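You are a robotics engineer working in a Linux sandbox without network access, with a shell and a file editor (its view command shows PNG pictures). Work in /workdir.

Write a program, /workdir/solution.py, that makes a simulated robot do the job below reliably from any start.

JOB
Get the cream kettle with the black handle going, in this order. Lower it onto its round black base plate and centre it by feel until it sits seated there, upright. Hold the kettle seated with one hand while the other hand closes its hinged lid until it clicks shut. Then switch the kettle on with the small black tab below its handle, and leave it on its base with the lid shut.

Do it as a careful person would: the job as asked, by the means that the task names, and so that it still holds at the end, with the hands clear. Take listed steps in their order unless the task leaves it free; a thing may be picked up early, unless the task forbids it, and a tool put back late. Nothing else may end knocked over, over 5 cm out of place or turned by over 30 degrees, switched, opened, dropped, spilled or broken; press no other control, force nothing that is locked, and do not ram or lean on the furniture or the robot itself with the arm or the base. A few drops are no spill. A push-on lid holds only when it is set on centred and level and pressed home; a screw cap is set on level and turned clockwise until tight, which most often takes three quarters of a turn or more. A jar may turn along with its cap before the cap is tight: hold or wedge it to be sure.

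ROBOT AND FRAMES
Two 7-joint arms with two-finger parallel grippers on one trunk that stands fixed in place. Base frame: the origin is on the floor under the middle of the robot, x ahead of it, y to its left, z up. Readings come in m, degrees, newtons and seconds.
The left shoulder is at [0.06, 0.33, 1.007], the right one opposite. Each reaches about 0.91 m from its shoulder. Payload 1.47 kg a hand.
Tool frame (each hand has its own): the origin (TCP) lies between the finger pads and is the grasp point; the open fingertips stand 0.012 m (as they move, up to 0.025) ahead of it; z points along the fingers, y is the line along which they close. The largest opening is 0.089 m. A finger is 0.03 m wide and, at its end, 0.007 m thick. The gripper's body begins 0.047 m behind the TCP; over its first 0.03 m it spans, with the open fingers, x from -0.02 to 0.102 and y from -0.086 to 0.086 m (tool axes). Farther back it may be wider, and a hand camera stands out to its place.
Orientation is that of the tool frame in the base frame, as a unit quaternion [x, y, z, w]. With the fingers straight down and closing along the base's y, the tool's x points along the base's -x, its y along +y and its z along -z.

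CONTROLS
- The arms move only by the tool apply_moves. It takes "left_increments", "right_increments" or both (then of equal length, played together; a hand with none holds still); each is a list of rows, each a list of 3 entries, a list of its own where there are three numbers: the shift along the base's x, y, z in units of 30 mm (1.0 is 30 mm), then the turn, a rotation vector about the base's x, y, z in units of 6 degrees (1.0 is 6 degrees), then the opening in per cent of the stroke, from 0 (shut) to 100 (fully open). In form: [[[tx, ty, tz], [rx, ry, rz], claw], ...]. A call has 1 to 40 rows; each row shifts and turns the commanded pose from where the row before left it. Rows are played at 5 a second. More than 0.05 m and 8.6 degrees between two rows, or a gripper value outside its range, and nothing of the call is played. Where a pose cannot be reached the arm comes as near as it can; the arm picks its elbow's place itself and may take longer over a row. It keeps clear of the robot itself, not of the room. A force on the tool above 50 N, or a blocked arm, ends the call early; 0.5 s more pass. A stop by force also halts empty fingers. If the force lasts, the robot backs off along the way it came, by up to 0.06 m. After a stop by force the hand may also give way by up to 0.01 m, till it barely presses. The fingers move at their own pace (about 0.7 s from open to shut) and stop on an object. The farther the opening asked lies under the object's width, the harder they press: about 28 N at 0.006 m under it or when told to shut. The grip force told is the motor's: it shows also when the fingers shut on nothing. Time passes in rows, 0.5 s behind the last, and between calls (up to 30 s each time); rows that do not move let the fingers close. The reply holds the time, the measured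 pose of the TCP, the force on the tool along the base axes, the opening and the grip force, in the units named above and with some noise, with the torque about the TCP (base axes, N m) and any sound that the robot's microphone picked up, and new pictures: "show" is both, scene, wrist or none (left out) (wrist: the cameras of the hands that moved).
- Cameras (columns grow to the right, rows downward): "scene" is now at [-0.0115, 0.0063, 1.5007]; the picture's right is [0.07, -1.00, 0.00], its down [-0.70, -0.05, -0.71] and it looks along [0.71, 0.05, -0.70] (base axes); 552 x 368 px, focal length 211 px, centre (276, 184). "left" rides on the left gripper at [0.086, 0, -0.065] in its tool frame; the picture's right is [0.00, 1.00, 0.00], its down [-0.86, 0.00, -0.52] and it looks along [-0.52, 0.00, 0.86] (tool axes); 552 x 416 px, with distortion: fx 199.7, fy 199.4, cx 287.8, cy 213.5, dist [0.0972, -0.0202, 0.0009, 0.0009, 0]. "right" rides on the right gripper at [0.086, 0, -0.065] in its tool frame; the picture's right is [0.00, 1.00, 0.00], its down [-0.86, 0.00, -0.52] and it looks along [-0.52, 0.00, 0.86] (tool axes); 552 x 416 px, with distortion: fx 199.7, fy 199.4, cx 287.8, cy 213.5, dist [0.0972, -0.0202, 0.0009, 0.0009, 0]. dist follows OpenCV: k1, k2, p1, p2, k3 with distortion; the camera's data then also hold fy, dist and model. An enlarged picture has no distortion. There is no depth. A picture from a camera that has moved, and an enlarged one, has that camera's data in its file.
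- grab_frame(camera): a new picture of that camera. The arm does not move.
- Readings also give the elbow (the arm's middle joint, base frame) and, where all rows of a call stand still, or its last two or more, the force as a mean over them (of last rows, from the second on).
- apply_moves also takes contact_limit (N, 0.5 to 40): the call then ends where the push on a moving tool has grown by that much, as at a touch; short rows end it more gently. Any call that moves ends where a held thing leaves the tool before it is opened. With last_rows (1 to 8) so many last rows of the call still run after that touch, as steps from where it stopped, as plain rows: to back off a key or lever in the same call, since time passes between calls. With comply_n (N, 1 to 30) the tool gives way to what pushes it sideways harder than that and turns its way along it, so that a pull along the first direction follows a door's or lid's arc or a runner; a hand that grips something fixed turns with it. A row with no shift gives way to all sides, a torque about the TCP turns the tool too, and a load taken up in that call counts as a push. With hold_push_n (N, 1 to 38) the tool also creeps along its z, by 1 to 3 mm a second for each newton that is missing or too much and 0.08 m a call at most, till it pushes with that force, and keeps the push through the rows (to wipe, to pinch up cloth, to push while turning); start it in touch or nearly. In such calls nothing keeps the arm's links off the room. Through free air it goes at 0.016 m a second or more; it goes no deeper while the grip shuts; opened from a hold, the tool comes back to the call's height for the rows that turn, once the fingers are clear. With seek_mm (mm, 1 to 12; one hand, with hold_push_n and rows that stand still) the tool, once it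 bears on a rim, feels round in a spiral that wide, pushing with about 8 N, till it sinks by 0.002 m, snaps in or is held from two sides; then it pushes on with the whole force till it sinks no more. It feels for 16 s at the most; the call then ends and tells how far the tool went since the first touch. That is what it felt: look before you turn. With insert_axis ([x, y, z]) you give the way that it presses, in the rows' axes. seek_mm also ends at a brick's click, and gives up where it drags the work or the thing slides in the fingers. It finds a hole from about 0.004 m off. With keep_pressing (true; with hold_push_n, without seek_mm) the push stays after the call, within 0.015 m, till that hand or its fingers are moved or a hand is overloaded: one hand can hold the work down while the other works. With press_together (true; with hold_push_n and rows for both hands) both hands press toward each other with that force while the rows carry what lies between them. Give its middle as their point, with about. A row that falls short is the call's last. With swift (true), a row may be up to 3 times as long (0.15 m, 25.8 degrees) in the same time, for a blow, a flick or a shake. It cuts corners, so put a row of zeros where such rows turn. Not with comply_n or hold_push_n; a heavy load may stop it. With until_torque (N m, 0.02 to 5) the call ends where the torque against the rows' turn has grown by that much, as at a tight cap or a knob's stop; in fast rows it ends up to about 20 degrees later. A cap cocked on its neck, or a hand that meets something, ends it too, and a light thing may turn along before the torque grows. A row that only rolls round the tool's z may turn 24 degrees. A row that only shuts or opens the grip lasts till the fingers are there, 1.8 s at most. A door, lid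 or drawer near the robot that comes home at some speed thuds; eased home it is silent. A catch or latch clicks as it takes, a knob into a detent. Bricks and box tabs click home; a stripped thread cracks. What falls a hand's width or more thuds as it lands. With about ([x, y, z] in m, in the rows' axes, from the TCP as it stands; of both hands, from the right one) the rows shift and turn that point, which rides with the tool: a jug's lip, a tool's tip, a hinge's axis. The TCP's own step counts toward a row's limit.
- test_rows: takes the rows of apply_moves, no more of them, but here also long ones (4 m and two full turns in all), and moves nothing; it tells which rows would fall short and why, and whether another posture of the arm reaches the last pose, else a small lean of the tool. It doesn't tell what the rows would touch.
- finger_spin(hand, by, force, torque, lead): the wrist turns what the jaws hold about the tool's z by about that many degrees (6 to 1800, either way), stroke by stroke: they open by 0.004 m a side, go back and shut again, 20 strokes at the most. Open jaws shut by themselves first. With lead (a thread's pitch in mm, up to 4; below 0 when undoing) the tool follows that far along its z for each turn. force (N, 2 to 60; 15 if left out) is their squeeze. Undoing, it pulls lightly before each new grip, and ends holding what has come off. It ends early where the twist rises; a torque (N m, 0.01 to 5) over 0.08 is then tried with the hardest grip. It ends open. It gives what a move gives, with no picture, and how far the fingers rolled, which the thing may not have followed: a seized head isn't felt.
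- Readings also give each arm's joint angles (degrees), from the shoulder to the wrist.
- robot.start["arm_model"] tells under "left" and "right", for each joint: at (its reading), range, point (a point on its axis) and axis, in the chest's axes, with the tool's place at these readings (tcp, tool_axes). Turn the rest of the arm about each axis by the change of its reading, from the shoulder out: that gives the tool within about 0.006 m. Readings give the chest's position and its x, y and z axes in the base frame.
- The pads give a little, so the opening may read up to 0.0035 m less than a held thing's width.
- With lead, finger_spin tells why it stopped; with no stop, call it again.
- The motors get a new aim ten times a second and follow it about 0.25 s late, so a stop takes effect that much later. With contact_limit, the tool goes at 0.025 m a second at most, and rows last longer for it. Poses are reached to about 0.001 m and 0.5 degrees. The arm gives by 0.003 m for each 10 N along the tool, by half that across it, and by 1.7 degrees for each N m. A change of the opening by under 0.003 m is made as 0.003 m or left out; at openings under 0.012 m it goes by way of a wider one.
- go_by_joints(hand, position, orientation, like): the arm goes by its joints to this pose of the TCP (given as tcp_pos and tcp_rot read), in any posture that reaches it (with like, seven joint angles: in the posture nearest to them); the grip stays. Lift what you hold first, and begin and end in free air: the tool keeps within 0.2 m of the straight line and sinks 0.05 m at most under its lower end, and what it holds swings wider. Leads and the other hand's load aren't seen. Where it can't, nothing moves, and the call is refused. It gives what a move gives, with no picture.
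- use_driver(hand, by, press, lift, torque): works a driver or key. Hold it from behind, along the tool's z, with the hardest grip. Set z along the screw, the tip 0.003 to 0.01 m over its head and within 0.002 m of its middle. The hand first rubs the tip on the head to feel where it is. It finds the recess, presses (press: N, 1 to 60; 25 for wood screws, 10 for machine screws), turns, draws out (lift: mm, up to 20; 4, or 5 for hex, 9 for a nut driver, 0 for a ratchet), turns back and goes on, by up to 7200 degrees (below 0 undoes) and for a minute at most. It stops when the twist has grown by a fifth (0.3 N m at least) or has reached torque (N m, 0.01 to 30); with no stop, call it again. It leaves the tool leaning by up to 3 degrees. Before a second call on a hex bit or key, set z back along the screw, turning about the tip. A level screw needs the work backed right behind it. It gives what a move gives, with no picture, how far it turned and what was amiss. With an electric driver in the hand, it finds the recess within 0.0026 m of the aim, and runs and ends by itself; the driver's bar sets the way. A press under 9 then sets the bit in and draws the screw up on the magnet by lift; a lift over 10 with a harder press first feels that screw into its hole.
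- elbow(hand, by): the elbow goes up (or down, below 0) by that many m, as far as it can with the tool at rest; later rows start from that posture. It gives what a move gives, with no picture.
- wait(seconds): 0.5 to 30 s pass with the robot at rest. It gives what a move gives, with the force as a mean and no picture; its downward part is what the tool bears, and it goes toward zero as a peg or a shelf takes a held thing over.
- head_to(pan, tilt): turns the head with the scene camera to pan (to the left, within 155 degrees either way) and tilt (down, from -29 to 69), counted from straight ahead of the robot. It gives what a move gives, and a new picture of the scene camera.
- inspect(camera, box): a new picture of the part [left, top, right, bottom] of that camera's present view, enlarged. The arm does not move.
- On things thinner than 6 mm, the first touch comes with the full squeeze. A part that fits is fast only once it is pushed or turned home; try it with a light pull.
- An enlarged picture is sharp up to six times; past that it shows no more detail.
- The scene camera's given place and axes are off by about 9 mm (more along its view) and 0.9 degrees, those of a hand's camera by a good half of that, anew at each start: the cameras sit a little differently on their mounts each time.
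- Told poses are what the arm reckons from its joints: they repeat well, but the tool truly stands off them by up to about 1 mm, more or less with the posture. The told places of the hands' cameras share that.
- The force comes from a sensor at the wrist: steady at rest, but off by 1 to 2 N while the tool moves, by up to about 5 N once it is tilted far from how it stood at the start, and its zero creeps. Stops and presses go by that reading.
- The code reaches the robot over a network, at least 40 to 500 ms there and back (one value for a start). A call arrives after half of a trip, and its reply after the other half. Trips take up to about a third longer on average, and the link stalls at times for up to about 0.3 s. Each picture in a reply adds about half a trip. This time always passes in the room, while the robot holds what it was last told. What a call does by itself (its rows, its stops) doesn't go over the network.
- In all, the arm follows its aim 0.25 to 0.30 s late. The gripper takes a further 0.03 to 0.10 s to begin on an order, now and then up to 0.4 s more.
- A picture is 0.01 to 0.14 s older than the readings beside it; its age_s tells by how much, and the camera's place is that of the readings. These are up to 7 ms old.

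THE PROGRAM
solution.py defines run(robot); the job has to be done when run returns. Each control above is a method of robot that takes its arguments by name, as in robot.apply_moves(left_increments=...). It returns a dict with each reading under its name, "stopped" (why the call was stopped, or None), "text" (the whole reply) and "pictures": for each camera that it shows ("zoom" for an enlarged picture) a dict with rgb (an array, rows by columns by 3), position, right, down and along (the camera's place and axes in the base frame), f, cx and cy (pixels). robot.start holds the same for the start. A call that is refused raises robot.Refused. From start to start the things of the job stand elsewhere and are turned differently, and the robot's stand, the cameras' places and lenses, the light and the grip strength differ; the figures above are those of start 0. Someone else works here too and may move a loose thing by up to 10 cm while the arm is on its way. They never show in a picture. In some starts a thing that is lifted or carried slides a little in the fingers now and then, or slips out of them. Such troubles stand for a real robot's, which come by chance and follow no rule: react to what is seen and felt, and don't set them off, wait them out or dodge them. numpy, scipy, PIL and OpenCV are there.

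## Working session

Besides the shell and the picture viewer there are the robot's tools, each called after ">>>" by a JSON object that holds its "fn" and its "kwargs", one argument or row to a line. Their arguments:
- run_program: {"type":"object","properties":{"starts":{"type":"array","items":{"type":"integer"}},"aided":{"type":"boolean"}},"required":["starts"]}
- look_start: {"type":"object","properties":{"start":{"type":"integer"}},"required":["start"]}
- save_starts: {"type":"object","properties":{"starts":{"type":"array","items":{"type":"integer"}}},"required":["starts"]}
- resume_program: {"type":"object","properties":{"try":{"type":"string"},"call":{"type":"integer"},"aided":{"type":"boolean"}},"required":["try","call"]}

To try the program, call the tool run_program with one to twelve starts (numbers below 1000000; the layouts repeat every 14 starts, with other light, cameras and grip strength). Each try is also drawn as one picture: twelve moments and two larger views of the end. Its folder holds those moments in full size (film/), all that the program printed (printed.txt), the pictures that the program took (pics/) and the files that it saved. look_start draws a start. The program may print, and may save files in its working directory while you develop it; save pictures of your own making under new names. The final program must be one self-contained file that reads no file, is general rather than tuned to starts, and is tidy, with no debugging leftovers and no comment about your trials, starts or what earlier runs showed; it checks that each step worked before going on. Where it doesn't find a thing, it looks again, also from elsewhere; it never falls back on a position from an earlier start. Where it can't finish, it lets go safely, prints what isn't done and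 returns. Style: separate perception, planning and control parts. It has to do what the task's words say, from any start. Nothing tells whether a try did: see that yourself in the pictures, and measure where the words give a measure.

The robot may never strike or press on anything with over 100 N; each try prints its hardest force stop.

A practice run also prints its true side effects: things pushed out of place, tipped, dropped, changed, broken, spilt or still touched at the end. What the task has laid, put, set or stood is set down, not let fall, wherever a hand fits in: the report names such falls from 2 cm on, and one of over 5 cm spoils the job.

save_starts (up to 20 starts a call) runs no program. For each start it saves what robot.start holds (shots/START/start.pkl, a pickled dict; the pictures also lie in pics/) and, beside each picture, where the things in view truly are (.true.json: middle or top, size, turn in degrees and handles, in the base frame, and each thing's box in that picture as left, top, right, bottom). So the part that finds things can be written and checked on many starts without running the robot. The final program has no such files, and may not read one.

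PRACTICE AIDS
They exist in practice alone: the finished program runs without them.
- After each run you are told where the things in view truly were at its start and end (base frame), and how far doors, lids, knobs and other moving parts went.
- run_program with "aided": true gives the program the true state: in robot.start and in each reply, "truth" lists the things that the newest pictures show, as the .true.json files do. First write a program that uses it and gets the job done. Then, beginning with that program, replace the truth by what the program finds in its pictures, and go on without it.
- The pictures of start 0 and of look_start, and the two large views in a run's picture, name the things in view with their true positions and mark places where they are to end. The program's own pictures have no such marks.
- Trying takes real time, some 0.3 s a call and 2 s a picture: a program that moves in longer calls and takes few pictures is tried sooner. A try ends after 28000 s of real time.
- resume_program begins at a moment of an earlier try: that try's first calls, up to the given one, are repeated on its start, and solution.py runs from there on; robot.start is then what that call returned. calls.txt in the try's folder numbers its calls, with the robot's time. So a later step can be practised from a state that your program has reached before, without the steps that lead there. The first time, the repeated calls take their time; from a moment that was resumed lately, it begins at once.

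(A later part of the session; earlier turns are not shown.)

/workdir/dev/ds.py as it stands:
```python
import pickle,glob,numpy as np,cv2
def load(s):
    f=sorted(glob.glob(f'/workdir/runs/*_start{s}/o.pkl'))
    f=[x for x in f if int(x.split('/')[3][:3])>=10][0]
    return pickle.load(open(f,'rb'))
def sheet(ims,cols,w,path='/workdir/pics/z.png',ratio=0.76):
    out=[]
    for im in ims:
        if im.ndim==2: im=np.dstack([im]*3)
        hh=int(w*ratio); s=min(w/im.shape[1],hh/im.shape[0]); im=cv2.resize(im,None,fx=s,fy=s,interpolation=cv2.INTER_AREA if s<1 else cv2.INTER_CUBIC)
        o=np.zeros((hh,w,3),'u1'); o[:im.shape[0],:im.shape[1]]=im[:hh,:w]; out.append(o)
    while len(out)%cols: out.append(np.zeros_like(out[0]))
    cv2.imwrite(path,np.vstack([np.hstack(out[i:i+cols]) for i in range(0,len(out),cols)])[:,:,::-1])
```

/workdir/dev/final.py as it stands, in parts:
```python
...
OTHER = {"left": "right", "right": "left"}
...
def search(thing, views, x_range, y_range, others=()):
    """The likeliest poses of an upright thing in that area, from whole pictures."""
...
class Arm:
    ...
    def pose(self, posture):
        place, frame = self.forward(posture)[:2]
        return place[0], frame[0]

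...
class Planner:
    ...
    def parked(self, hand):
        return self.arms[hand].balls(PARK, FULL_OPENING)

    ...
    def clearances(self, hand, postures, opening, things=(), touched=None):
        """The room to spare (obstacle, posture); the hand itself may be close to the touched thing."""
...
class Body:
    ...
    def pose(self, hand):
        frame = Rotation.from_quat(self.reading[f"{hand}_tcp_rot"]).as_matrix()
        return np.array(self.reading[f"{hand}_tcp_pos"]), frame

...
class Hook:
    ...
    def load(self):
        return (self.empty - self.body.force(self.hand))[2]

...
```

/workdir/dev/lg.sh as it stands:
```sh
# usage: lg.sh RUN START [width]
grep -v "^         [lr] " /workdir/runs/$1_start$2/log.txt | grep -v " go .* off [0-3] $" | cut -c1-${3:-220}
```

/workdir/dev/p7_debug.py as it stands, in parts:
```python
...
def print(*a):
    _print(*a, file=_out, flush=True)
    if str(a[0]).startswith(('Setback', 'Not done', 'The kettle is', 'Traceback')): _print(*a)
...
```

>>> {"fn": "run_program", "kwargs": {
  "starts": [14,15,16,20,23,24,27]
}}

```text
start 14: the program ran to its end; ended at 445 s after 292 calls; force stops 0; side effects: none; picture: runs/027_start14/film.png
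truly, at the start (base frame, m): kettle middle [0.492, 0.107, 0.958], turned 172.0 degrees; kettle base top [0.869, 0.089, 0.877], turned -95.0 degrees; kettle lid middle [0.47, 0.109, 1.116], turned to 82.0 degrees (shut 0.0, open 82.0); kettle switch middle [0.482, 0.206, 0.882], turned to 0.0 degrees (shut 0.0, open 14.0); microwave power dial middle [0.51, 0.427, 1.054], turned to 180.0 degrees (shut 0.0, open 180.0); microwave timer dial middle [0.51, 0.427, 0.957], turned to 0.0 degrees (shut 0.0, open 300.0)
truly, at the end (base frame, m): kettle middle [0.844, 0.073, 0.974], turned -141.0 degrees; kettle lid middle [0.866, 0.09, 1.075], turned to -0.0 degrees (shut 0.0, open 82.0); kettle switch middle [0.765, 0.132, 0.889], turned to 14.0 degrees (shut 0.0, open 14.0); microwave power dial middle [0.51, 0.427, 1.054], turned to 180.0 degrees (shut 0.0, open 180.0)
truly, parts that move: kettle lid turns from 0 (shut) to 82 (open) degrees: 82 at the start, -0 to 82 on the way, -0 at the end; kettle switch turns from 0 (shut) to 14 (open) degrees: 0 at the start, 0 to 14 on the way, 14 at the end; microwave power dial turns from 0 (shut) to 180 (open) degrees: 180 at the start, 180 to 180 on the way, 180 at the end; microwave timer dial turns from 0 (shut) to 300 (open) degrees: 0 at the start, 0 to 0 on the way, 0 at the end; coffee machine lid turns from 0 (shut) to 100 (open) degrees: -0 at the start, -0 to -0 on the way, -0 at the end; coffee machine switch turns from -7 (shut) to 7 (open) degrees: -7 at the start, -7 to -7 on the way, -7 at the end; microwave door turns from 0 (shut) to 100 (open) degrees: 0 at the start, 0 to 0 on the way, 0 at the end
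Setback: the kettle has been moved.
The kettle is on its base, shut and switched on.

start 15: the program ran to its end; ended at 631 s after 393 calls; force stops 0; side effects: none; picture: runs/027_start15/film.png
truly, at the start (base frame, m): kettle middle [0.56, -0.17, 0.958], turned -43.0 degrees; kettle base top [0.622, -0.51, 0.877], turned 54.0 degrees; kettle lid middle [0.577, -0.185, 1.116], turned to 82.0 degrees (shut 0.0, open 82.0); kettle switch middle [0.512, -0.257, 0.882], turned to 0.0 degrees (shut 0.0, open 14.0); coffee machine lid middle [0.451, -0.691, 1.166], turned to -0.0 degrees (shut 0.0, open 100.0); coffee machine middle [0.447, -0.687, 1.007], turned -135.0 degrees; coffee jug middle [0.404, -0.644, 0.966], turned 135.0 degrees; coffee machine switch middle [0.323, -0.645, 0.878], turned to -7.0 degrees (shut -7.0, open 7.0); tea towel middle [0.218, -0.53, 0.863], its own corners [[0.086, -0.554, 0.861], [0.09, -0.559, 0.863], [0.095, -0.553, 0.864], [0.094, -0.549, 0.866]], 27% lying open; kettle base middle [0.622, -0.51, 0.871], turned 54.0 degrees
truly, at the end (base frame, m): kettle middle [0.618, -0.483, 0.974], turned 102.0 degrees; kettle lid middle [0.623, -0.511, 1.075], turned to -0.0 degrees (shut 0.0, open 82.0); kettle switch middle [0.706, -0.44, 0.889], turned to 14.0 degrees (shut 0.0, open 14.0)
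truly, parts that move: kettle lid turns from 0 (shut) to 82 (open) degrees: 82 at the start, -0 to 82 on the way, -0 at the end; kettle switch turns from 0 (shut) to 14 (open) degrees: 0 at the start, 0 to 14 on the way, 14 at the end; coffee machine lid turns from 0 (shut) to 100 (open) degrees: -0 at the start, -0 to -0 on the way, -0 at the end; coffee machine switch turns from -7 (shut) to 7 (open) degrees: -7 at the start, -7 to -7 on the way, -7 at the end; microwave power dial turns from 0 (shut) to 180 (open) degrees: 180 at the start, 180 to 180 on the way, 180 at the end; microwave timer dial turns from 0 (shut) to 300 (open) degrees: 0 at the start, 0 to 0 on the way, 0 at the end; microwave door turns from 0 (shut) to 100 (open) degrees: 0 at the start, 0 to 0 on the way, 0 at the end; microwave turntable turns from 0 (shut) to 90 (open) degrees: 0 at the start, 0 to 0 on the way, 0 at the end
Setback: the kettle has been moved.
Setback: the right arm refused a way.
Setback: the right arm refused a way.
Setback: the right arm took another posture.
Setback: the right arm has no free way.
The kettle is on its base, shut and switched on.

start 16: the program ran to its end; ended at 307 s after 207 calls; force stops 0; side effects: none; picture: runs/027_start16/film.png
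truly, at the start (base frame, m): kettle middle [0.508, -0.02, 0.958], turned -86.0 degrees; kettle base top [0.677, 0.271, 0.877], turned 177.0 degrees; kettle lid middle [0.51, -0.042, 1.116], turned to 82.0 degrees (shut 0.0, open 82.0); kettle switch middle [0.414, -0.051, 0.882], turned to 0.0 degrees (shut 0.0, open 14.0); coffee machine lid middle [0.758, -0.22, 1.166], turned to -0.0 degrees (shut 0.0, open 100.0); tea towel middle [0.478, -0.271, 0.863], its own corners [[0.402, -0.381, 0.861], [0.409, -0.382, 0.863], [0.408, -0.374, 0.864], [0.405, -0.372, 0.866]], 27% lying open; microwave power dial middle [0.511, 0.426, 1.054], turned to 180.0 degrees (shut 0.0, open 180.0); coffee jug middle [0.691, -0.22, 0.966], turned 180.0 degrees
truly, at the end (base frame, m): kettle middle [0.684, 0.24, 0.974], turned -78.0 degrees; kettle lid middle [0.679, 0.267, 1.075], turned to -0.0 degrees (shut 0.0, open 82.0); kettle switch middle [0.595, 0.197, 0.889], turned to 14.0 degrees (shut 0.0, open 14.0); microwave power dial middle [0.511, 0.426, 1.054], turned to 180.0 degrees (shut 0.0, open 180.0)
truly, parts that move: kettle lid turns from 0 (shut) to 82 (open) degrees: 82 at the start, -0 to 82 on the way, -0 at the end; kettle switch turns from 0 (shut) to 14 (open) degrees: 0 at the start, 0 to 14 on the way, 14 at the end; coffee machine lid turns from 0 (shut) to 100 (open) degrees: -0 at the start, -0 to -0 on the way, -0 at the end; microwave power dial turns from 0 (shut) to 180 (open) degrees: 180 at the start, 180 to 180 on the way, 180 at the end; microwave timer dial turns from 0 (shut) to 300 (open) degrees: 0 at the start, 0 to 0 on the way, 0 at the end; coffee machine switch turns from -7 (shut) to 7 (open) degrees: -7 at the start, -7 to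 -7 on the way, -7 at the end; microwave door turns from 0 (shut) to 100 (open) degrees: 0 at the start, 0 to 0 on the way, 0 at the end; first aid cabinet door turns from 0 (shut) to 105 (open) degrees: 0 at the start, 0 to 0 on the way, 0 at the end
The kettle is on its base, shut and switched on.

start 20: the program ran to its end; ended at 389 s after 251 calls; force stops 0; side effects: none; picture: runs/027_start20/film.png
truly, at the start (base frame, m): kettle middle [0.518, 0.121, 0.958], turned 95.0 degrees; kettle base top [0.725, 0.07, 0.877], turned -101.0 degrees; kettle lid middle [0.515, 0.143, 1.116], turned to 82.0 degrees (shut 0.0, open 82.0); kettle switch middle [0.612, 0.154, 0.882], turned to 0.0 degrees (shut 0.0, open 14.0); coffee machine lid middle [0.758, -0.22, 1.166], turned to -0.0 degrees (shut 0.0, open 100.0); microwave power dial middle [0.511, 0.426, 1.054], turned to 180.0 degrees (shut 0.0, open 180.0); coffee jug middle [0.691, -0.22, 0.966], turned 180.0 degrees; coffee machine middle [0.752, -0.22, 1.007], turned -90.0 degrees; microwave timer dial middle [0.511, 0.426, 0.957], turned to 0.0 degrees (shut 0.0, open 300.0); tea towel middle [0.478, -0.271, 0.863], its own corners [[0.402, -0.381, 0.861], [0.409, -0.382, 0.863], [0.408, -0.374, 0.864], [0.405, -0.372, 0.866]], 27% lying open
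truly, at the end (base frame, m): kettle middle [0.702, 0.087, 0.974], turned 152.0 degrees; kettle lid middle [0.726, 0.073, 1.075], turned to -0.0 degrees (shut 0.0, open 82.0); kettle switch middle [0.726, 0.182, 0.889], turned to 14.0 degrees (shut 0.0, open 14.0); microwave power dial middle [0.511, 0.426, 1.054], turned to 180.0 degrees (shut 0.0, open 180.0)
truly, parts that move: kettle lid turns from 0 (shut) to 82 (open) degrees: 82 at the start, -0 to 82 on the way, -0 at the end; kettle switch turns from 0 (shut) to 14 (open) degrees: 0 at the start, 0 to 14 on the way, 14 at the end; coffee machine lid turns from 0 (shut) to 100 (open) degrees: -0 at the start, -0 to -0 on the way, -0 at the end; microwave power dial turns from 0 (shut) to 180 (open) degrees: 180 at the start, 180 to 180 on the way, 180 at the end; microwave timer dial turns from 0 (shut) to 300 (open) degrees: 0 at the start, 0 to 0 on the way, 0 at the end; microwave door turns from 0 (shut) to 100 (open) degrees: 0 at the start, 0 to 0 on the way, 0 at the end; microwave turntable turns from 0 (shut) to 90 (open) degrees: 0 at the start, 0 to 0 on the way, 0 at the end; coffee machine switch turns from -7 (shut) to 7 (open) degrees: -7 at the start, -7 to -7 on the way, -7 at the end
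Setback: the kettle has been moved.
The kettle is on its base, shut and switched on.

start 23: the program ran to its end; ended at 418 s after 286 calls; force stops 0; side effects: none; picture: runs/027_start23/film.png
truly, at the start (base frame, m): kettle middle [0.437, 0.028, 0.958], turned -59.0 degrees; kettle base top [0.753, 0.074, 0.877], turned -37.0 degrees; kettle lid middle [0.449, 0.01, 1.116], turned to 82.0 degrees (shut 0.0, open 82.0); kettle switch middle [0.367, -0.043, 0.882], turned to 0.0 degrees (shut 0.0, open 14.0); coffee machine lid middle [0.658, -0.22, 1.166], turned to -0.0 degrees (shut 0.0, open 100.0); microwave power dial middle [0.411, 0.426, 1.054], turned to 180.0 degrees (shut 0.0, open 180.0)
truly, at the end (base frame, m): kettle middle [0.737, 0.045, 0.974], turned -118.0 degrees; kettle lid middle [0.75, 0.07, 1.075], turned to -0.0 degrees (shut 0.0, open 82.0); kettle switch middle [0.641, 0.069, 0.889], turned to 14.0 degrees (shut 0.0, open 14.0); microwave power dial middle [0.411, 0.426, 1.054], turned to 180.0 degrees (shut 0.0, open 180.0)
truly, parts that move: kettle lid turns from 0 (shut) to 82 (open) degrees: 82 at the start, -0 to 82 on the way, -0 at the end; kettle switch turns from 0 (shut) to 14 (open) degrees: 0 at the start, 0 to 14 on the way, 14 at the end; coffee machine lid turns from 0 (shut) to 100 (open) degrees: -0 at the start, -0 to -0 on the way, -0 at the end; microwave power dial turns from 0 (shut) to 180 (open) degrees: 180 at the start, 180 to 180 on the way, 180 at the end; microwave timer dial turns from 0 (shut) to 300 (open) degrees: 0 at the start, 0 to 0 on the way, 0 at the end; coffee machine switch turns from -7 (shut) to 7 (open) degrees: -7 at the start, -7 to -7 on the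 way, -7 at the end; microwave door turns from 0 (shut) to 100 (open) degrees: 0 at the start, 0 to 0 on the way, 0 at the end
Setback: the kettle has been moved.
The kettle is on its base, shut and switched on.

start 24: the program ran to its end; ended at 345 s after 238 calls; force stops 0; side effects: none; picture: runs/027_start24/film.png
truly, at the start (base frame, m): kettle middle [0.397, 0.073, 0.958], turned -59.0 degrees; kettle base top [0.648, 0.144, 0.877], turned -14.0 degrees; kettle lid middle [0.409, 0.054, 1.116], turned to 82.0 degrees (shut 0.0, open 82.0); kettle switch middle [0.326, 0.003, 0.882], turned to 0.0 degrees (shut 0.0, open 14.0); microwave power dial middle [0.461, 0.476, 1.054], turned to 180.0 degrees (shut 0.0, open 180.0); coffee machine lid middle [0.708, -0.17, 1.166], turned to -0.0 degrees (shut 0.0, open 100.0); tea towel middle [0.428, -0.221, 0.863], its own corners [[0.352, -0.331, 0.861], [0.359, -0.332, 0.863], [0.358, -0.324, 0.864], [0.355, -0.322, 0.866]], 27% lying open; microwave timer dial middle [0.461, 0.476, 0.957], turned to 0.0 degrees (shut 0.0, open 300.0)
truly, at the end (base frame, m): kettle middle [0.639, 0.113, 0.974], turned -102.0 degrees; kettle lid middle [0.646, 0.14, 1.075], turned to -0.0 degrees (shut 0.0, open 82.0); kettle switch middle [0.541, 0.11, 0.889], turned to 14.0 degrees (shut 0.0, open 14.0); microwave power dial middle [0.461, 0.476, 1.054], turned to 180.0 degrees (shut 0.0, open 180.0)
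truly, parts that move: kettle lid turns from 0 (shut) to 82 (open) degrees: 82 at the start, -0 to 82 on the way, -0 at the end; kettle switch turns from 0 (shut) to 14 (open) degrees: 0 at the start, 0 to 14 on the way, 14 at the end; microwave power dial turns from 0 (shut) to 180 (open) degrees: 180 at the start, 180 to 180 on the way, 180 at the end; coffee machine lid turns from 0 (shut) to 100 (open) degrees: -0 at the start, -0 to -0 on the way, -0 at the end; microwave timer dial turns from 0 (shut) to 300 (open) degrees: 0 at the start, 0 to 0 on the way, 0 at the end; coffee machine switch turns from -7 (shut) to 7 (open) degrees: -7 at the start, -7 to -7 on the way, -7 at the end; microwave door turns from 0 (shut) to 100 (open) degrees: 0 at the start, 0 to 0 on the way, 0 at the end
Setback: the kettle has been moved.
The kettle is on its base, shut and switched on.

start 27: the program ran to its end; ended at 331 s after 223 calls; force stops 0; side effects: none; picture: runs/027_start27/film.png
truly, at the start (base frame, m): kettle middle [0.442, 0.014, 0.958], turned -65.0 degrees; kettle base top [0.743, 0.02, 0.877], turned 60.0 degrees; kettle lid middle [0.452, -0.005, 1.116], turned to 82.0 degrees (shut 0.0, open 82.0); kettle switch middle [0.365, -0.048, 0.882], turned to 0.0 degrees (shut 0.0, open 14.0); microwave power dial middle [0.511, 0.426, 1.054], turned to 180.0 degrees (shut 0.0, open 180.0); microwave timer dial middle [0.511, 0.426, 0.957], turned to 0.0 degrees (shut 0.0, open 300.0)
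truly, at the end (base frame, m): kettle middle [0.722, 0.0, 0.974], turned -135.0 degrees; kettle lid middle [0.742, 0.019, 1.075], turned to -0.0 degrees (shut 0.0, open 82.0); kettle switch middle [0.637, 0.05, 0.889], turned to 14.0 degrees (shut 0.0, open 14.0); microwave power dial middle [0.511, 0.426, 1.054], turned to 180.0 degrees (shut 0.0, open 180.0)
truly, parts that move: kettle lid turns from 0 (shut) to 82 (open) degrees: 82 at the start, -0 to 82 on the way, -0 at the end; kettle switch turns from 0 (shut) to 14 (open) degrees: 0 at the start, 0 to 14 on the way, 14 at the end; microwave power dial turns from 0 (shut) to 180 (open) degrees: 180 at the start, 180 to 180 on the way, 180 at the end; microwave timer dial turns from 0 (shut) to 300 (open) degrees: 0 at the start, 0 to 0 on the way, 0 at the end; coffee machine lid turns from 0 (shut) to 100 (open) degrees: -0 at the start, -0 to -0 on the way, -0 at the end; coffee machine switch turns from -7 (shut) to 7 (open) degrees: -7 at the start, -7 to -7 on the way, -7 at the end
Setback: the kettle has been moved.
The kettle is on its base, shut and switched on.
```

```bash
cd /workdir/dev; bash lg.sh 027 15 230 | grep -v 'check_in_place \(left\|right\)' | head -60; grep 'see_both\|SHIFT' ../runs/027_start20/log.txt ../runs/027_start16/log.txt | cut -c1-190
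```

```text
[43 t71] survey  K [ 537.9 -148.3  857.8] yaw -43.1 tilt 0.0 B [ 622.8 -510.2  859.7] sup B388/0.88 B147/0.40 B65/0.16 B14/0.04 (19s)
[43 t71] BELIEF SHIFTED K [-49.7 -15.2   0. ] -3
[43 t71] next_carry right lifts False m 25 -> [ 449.7 -166.2  857.8] -126 (114s)
[53 t110] check_in_place TROUBLE the kettle has been moved
[53 t110] slide TROUBLE the kettle has been moved
Setback: the kettle has been moved.
[57 t116] see_kettle  K [ 538.4 -147.5  858.4] yaw -43.6 tilt 0.2 B [ 622.8 -510.2  859.7] sup K107/0.82 K69/0.66 K119/0.93 K116/0.90 
[59 t118] see_base  K [ 538.4 -147.5  858.4] yaw -43.6 tilt 0.2 B [ 623.6 -510.   858.3] sup B72/1.00 
[59 t118] next_carry right lifts False m 25 -> [ 512.2 -156.5  858.4] -99 (87s)
[78 t166] see_kettle  K [ 537.7 -147.   859.3] yaw -43.3 tilt 0.2 B [ 623.6 -510.   858.3] sup K163/0.88 
[86 t182] slide F [0.3 0.2 0.4] 
[89 t183] see_kettle  K [ 505.3 -172.1  859. ] yaw -96.0 tilt 0.1 B [ 623.6 -510.   859.3] sup K182/0.88 
[89 t183] next_carry right lifts True m 9 -> [ 600.  -120.   859.7] -160 
   [99] REFUSED go_by_joints it found no way there; nothing moved
Setback: the right arm refused a way.
[107 t210] see_kettle  K [ 505.  -174.8  858.9] yaw -99.0 tilt 0.4 B [ 623.6 -510.   859.3] sup K134/0.86 
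[109 t211] see_base  K [ 505.  -174.8  858.9] yaw -99.0 tilt 0.4 B [ 623.9 -510.4  857.9] sup B71/0.99 
[109 t211] next_carry right lifts True m 10 -> [ 600.  -120.   859.7] -160 
   [125] REFUSED go_by_joints it found no way there; nothing moved
Setback: the right arm refused a way.
[133 t238] see_kettle  K [ 505.3 -175.1  858.2] yaw -99.0 tilt 0.3 B [ 623.9 -510.4  857.9] sup K139/0.90 
[135 t240] see_base  K [ 505.3 -175.1  858.2] yaw -99.0 tilt 0.3 B [ 624.  -510.5  857.9] sup B72/1.00 
[135 t240] next_carry right lifts True m 10 -> [ 600.  -120.   859.7] -160 
   [140] HOP 20 mm right [5.2, -51.5, 20.5, 118.2, -32.8, 71.2, -146.6] -> [   4.  -57.   27.  131.  -40.   59. -152.] got [   8.  -55.   26.  130.  -44.   61. -149.]
   [141] HOP 93 mm right [8.3, -55.3, 25.7, 130.4, -43.6, 61.2, -149.2] -> [   6.  -64.   36.  148.  -52.   43. -157.] got [  24.  -54.   28.  146.  -67.   58. -148.]
Setback: the right arm took another posture.
[147 t255] see_kettle  K [ 505.3 -174.9  858.3] yaw -98.9 tilt 0.4 B [ 624.  -510.5  857.9] sup K139/0.90 
[149 t257] see_base  K [ 505.3 -174.9  858.3] yaw -98.9 tilt 0.4 B [ 624.1 -510.4  857.8] sup B71/0.99 
[149 t257] next_carry right lifts True m 10 -> [ 600.  -120.   859.7] -160 
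[167 t276] see_kettle  K [ 505.2 -174.8  858.9] yaw -99.0 tilt 0.4 B [ 624.1 -510.4  857.8] sup K168/0.85 
[169 t281] enter F [0. 0. 0.] T [-0.03, -0.05, -0.08] q [ -21.  -19.   45.  164. -144.   58.  -96.] gap 0.4 
[175 t293] see_kettle  K [ 508.  -175.4  899.6] yaw -100.5 tilt 2.0 B [ 624.1 -510.4  858.9] sup K110/0.76 
[175 t293] lift F [ -0.1   0.2 -13.8] T [-1.03, -0.06, -0.1] q [ -18.  -28.   40.  162. -144.   47.  -94.] gap 4.0 
[184 t313] carry F [  0.8  -0.8 -12.8] T [-0.46, 0.88, 0.01] q [   9.   41.   53.  103.  -90.  134. -127.] gap 4.0 
[192 t325] set_down F [ 0.5 -1.   1.1] T [0.11, 0.05, 0.01] q [  10.   46.   52.  102.  -90.  134. -120.] gap 0.0 
[194 t330] withdraw F [ 0.7 -0.7  0.9] T [0.11, 0.03, 0.0] q [  20.   51.   50.   93.  -88.  139. -121.] gap 0.6 
[197 t331] see_kettle  K [ 601.7 -120.6  858.9] yaw -159.7 tilt 0.0 B [ 624.1 -510.4  858.9] sup K78/0.90 
[197 t331] next_carry right lifts True m 19 -> [ 622.8 -510.2  875.7] 104 
Setback: the right arm has no free way.
[206 t353] see_kettle  K [ 600.1 -120.   857.6] yaw -159.9 tilt 0.7 B [ 624.1 -510.4  858.9] sup K97/0.92 
[208 t355] see_base  K [ 600.1 -120.   857.6] yaw -159.9 tilt 0.7 B [ 624.3 -510.7  857.5] sup B71/0.99 
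[208 t355] next_carry right lifts True m 19 -> [ 622.8 -510.2  875.7] 104 
   [224] HOP 18 mm right [24.5, 30.9, -47.2, 92.7, 72.7, 142.5, 90.5] -> [ 30.  49. -68.  95.  95. 152. 134.] got [ 27.  45. -63.  95.  91. 148. 134.]
[228 t377] see_kettle  K [ 599.6 -119.3  858.2] yaw -159.8 tilt 0.5 B [ 624.3 -510.7  857.5] sup K152/0.88 
[230 t382] enter F [0. 0. 0.] T [-0.18, -0.05, 0.06] q [ 42.  55. -65. 104. 100. 143. 127.] gap 0.6 
[236 t394] see_kettle  K [ 597.7 -117.8  898.8] yaw -158.4 tilt 0.9 B [ 624.3 -510.7  858.2] sup K112/0.75 
[236 t394] lift F [ -0.3   0.  -13.8] T [-0.34, 0.95, 0.03] q [ 43.  50. -67. 104. 100. 144. 128.] gap 4.0 
[245 t423] carry F [ -0.9   0.1 -14.8] T [0.98, 0.08, -0.18] q [ 69.  37. -92. 145. 152.  79. 136.] gap 3.9 
[256 t435] see_both False K [ 622.1 -510.5  898.2] yaw 104.2 tilt 0.7 B [ 624.3 -510.7  858.2] sup K96/0.66 B24/0.32 
[267 t448] see_both True K [ 621.7 -509.8  900.8] yaw 105.1 tilt 1.4 B [ 624.6 -513.   858.3] sup K90/0.63 B43/0.91 
[268 t450] carry F [ -0.7   0.1 -14.8] T [1.01, 0.03, -0.21] q [ 68.  37. -91. 144. 153.  77. 136.] gap 4.0 
[276 t461] set_down F [-1.   0.4 -0.7] T [-0.03, 0.01, -0.2] q [ 64.  39. -85. 144. 156.  80. 132.] gap 0.0 
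[281 t462] see_both True K [ 625.5 -513.7  874. ] yaw 102.6 tilt 0.0 B [ 624.  -511.9  857.8] sup K94/0.64 B36/0.95 
[283 t469] withdraw F [-1.1  0.  -0.9] T [-0.02, 0.03, -0.17] q [ 72.  38. -97. 156. 150.  87. 131.] gap 1.1 
[283 t469] hold_and_shut 25 left
   [286] HOP 19 mm right [80.3, 26.5, -105.8, 139.6, 144.6, 108.9, 118.4] -> [ 77.  11. -96. 122. 148. 134.  97.] got [ 78.   7. -96. 122. 143. 132.  94.]
[292 t491] go right [   0.  -35.    0.   75.    0.  110. -135.] off 1 (6s)
   [307] HOP 13 mm left [11.0, 80.4, 83.3, 81.7, 0.2, -7.9, -108.3] -> [  9.  94.  91.  75.  -2.  -6. -92.] got [  9.  92.  92.  75.   6.  -6. -99.]
[310 t506] see_kettle  K [ 624.9 -513.6  875.8] yaw 102.8 tilt 0.3 B [ 624.  -511.9  857.8] sup K156/0.84 
[313 t514] check_hold 0.0228 F [1.8 0.5 1.2] 
../runs/027_start20/log.txt:[44 t65] BELIEF SHIFTED K [-67.1  31.8   0. ] -7
../runs/027_start20/log.txt:[110 t182] see_both True K [724.4  70.2 900.8] yaw 153.0 tilt 2.2 B [724.5  71.2 858.1] sup K73/0.63 B29/0.85 
../runs/027_start20/log.txt:[124 t196] see_both True K [722.2  68.4 874.3] yaw 149.7 tilt 0.0 B [725.   70.6 858.2] sup K87/0.55 B24/0.96 
../runs/027_start20/log.txt:[135 t211] see_both True K [720.7  72.  893.8] yaw 152.2 tilt 1.5 B [724.9  70.9 858.4] sup K30/0.54 K30/0.54 K78/0.63 B23/0.96 
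../runs/027_start20/log.txt:[149 t225] see_both True K [727.3  72.  874.6] yaw 151.1 tilt 0.0 B [725.2  70.9 858.5] sup K94/0.59 B19/0.90 
../runs/027_start16/log.txt:[87 t141] see_both True K [677.5 271.8 899.7] yaw -81.7 tilt 0.9 B [678.5 270.8 859.6] sup K109/0.76 B18/0.90 
../runs/027_start16/log.txt:[102 t157] see_both True K [678.9 271.  875.8] yaw -78.8 tilt 0.1 B [678.4 270.3 859.8] sup K133/0.80 B21/0.95 
```

```bash
cd /workdir/dev; cat > t62.py <<'E'
exec(open('dl.py').read())
import re,glob
room,K,B,arms,m=pickle.load(open('/tmp/room0.pkl','rb')); P=Planner(arms,room)
for f in sorted(glob.glob('/workdir/runs/02[0-7]_start*/log.txt')):
    for l in open(f):
        m=re.search(r'HOP (\d+) mm (\w+) \[(.*?)\] -> \[(.*?)\] got \[(.*?)\]',l)
        if m and int(m[1])>=24:
            q=np.array([m[4].split(),m[5].split()],float); c=P.clearances(m[2],q,0.05,[P.parked(OTHER[m[2]])]); tcp=arms[m[2]].pose(q[0])[0]
            print(f[14:26],m[1],m[2],q[0].astype(int),(q[1]-q[0]).astype(int),'own',(1000*c[0]).astype(int),'mast',(1000*c[3]).astype(int),'tcp',tcp)
E
python3 t62.py; grep -c REFUSED ../runs/02[0-7]_*/log.txt | grep -v ':0'
```

```text
022_start25/ 134 right [ 74  48   4  80 -95  89  38] [ -4 -12   4   1   5   8 -11] own [344 343] mast [15 32] tcp [0.45 0.24 0.97]
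023_start15/ 63 left [  -9   78  105  100 -113   54 -136] [ -2 -14 -10  -1   9 -12   4] own [289 291] mast [124 126] tcp [ 0.48 -0.24  1.1 ]
024_start111 68 right [-35  46 110  86 -88  81  58] [ -6 -15 -11   0  18 -15  -2] own [329 327] mast [145 151] tcp [ 0.63 -0.06  1.25]
027_start15/ 93 right [   6  -64   36  148  -52   43 -157] [ 18  10  -8  -2 -15  15   9] own [146 158] mast [43 44] tcp [ 0.37 -0.15  1.24]
../runs/021_start24/log.txt:8
../runs/027_start15/log.txt:2
```

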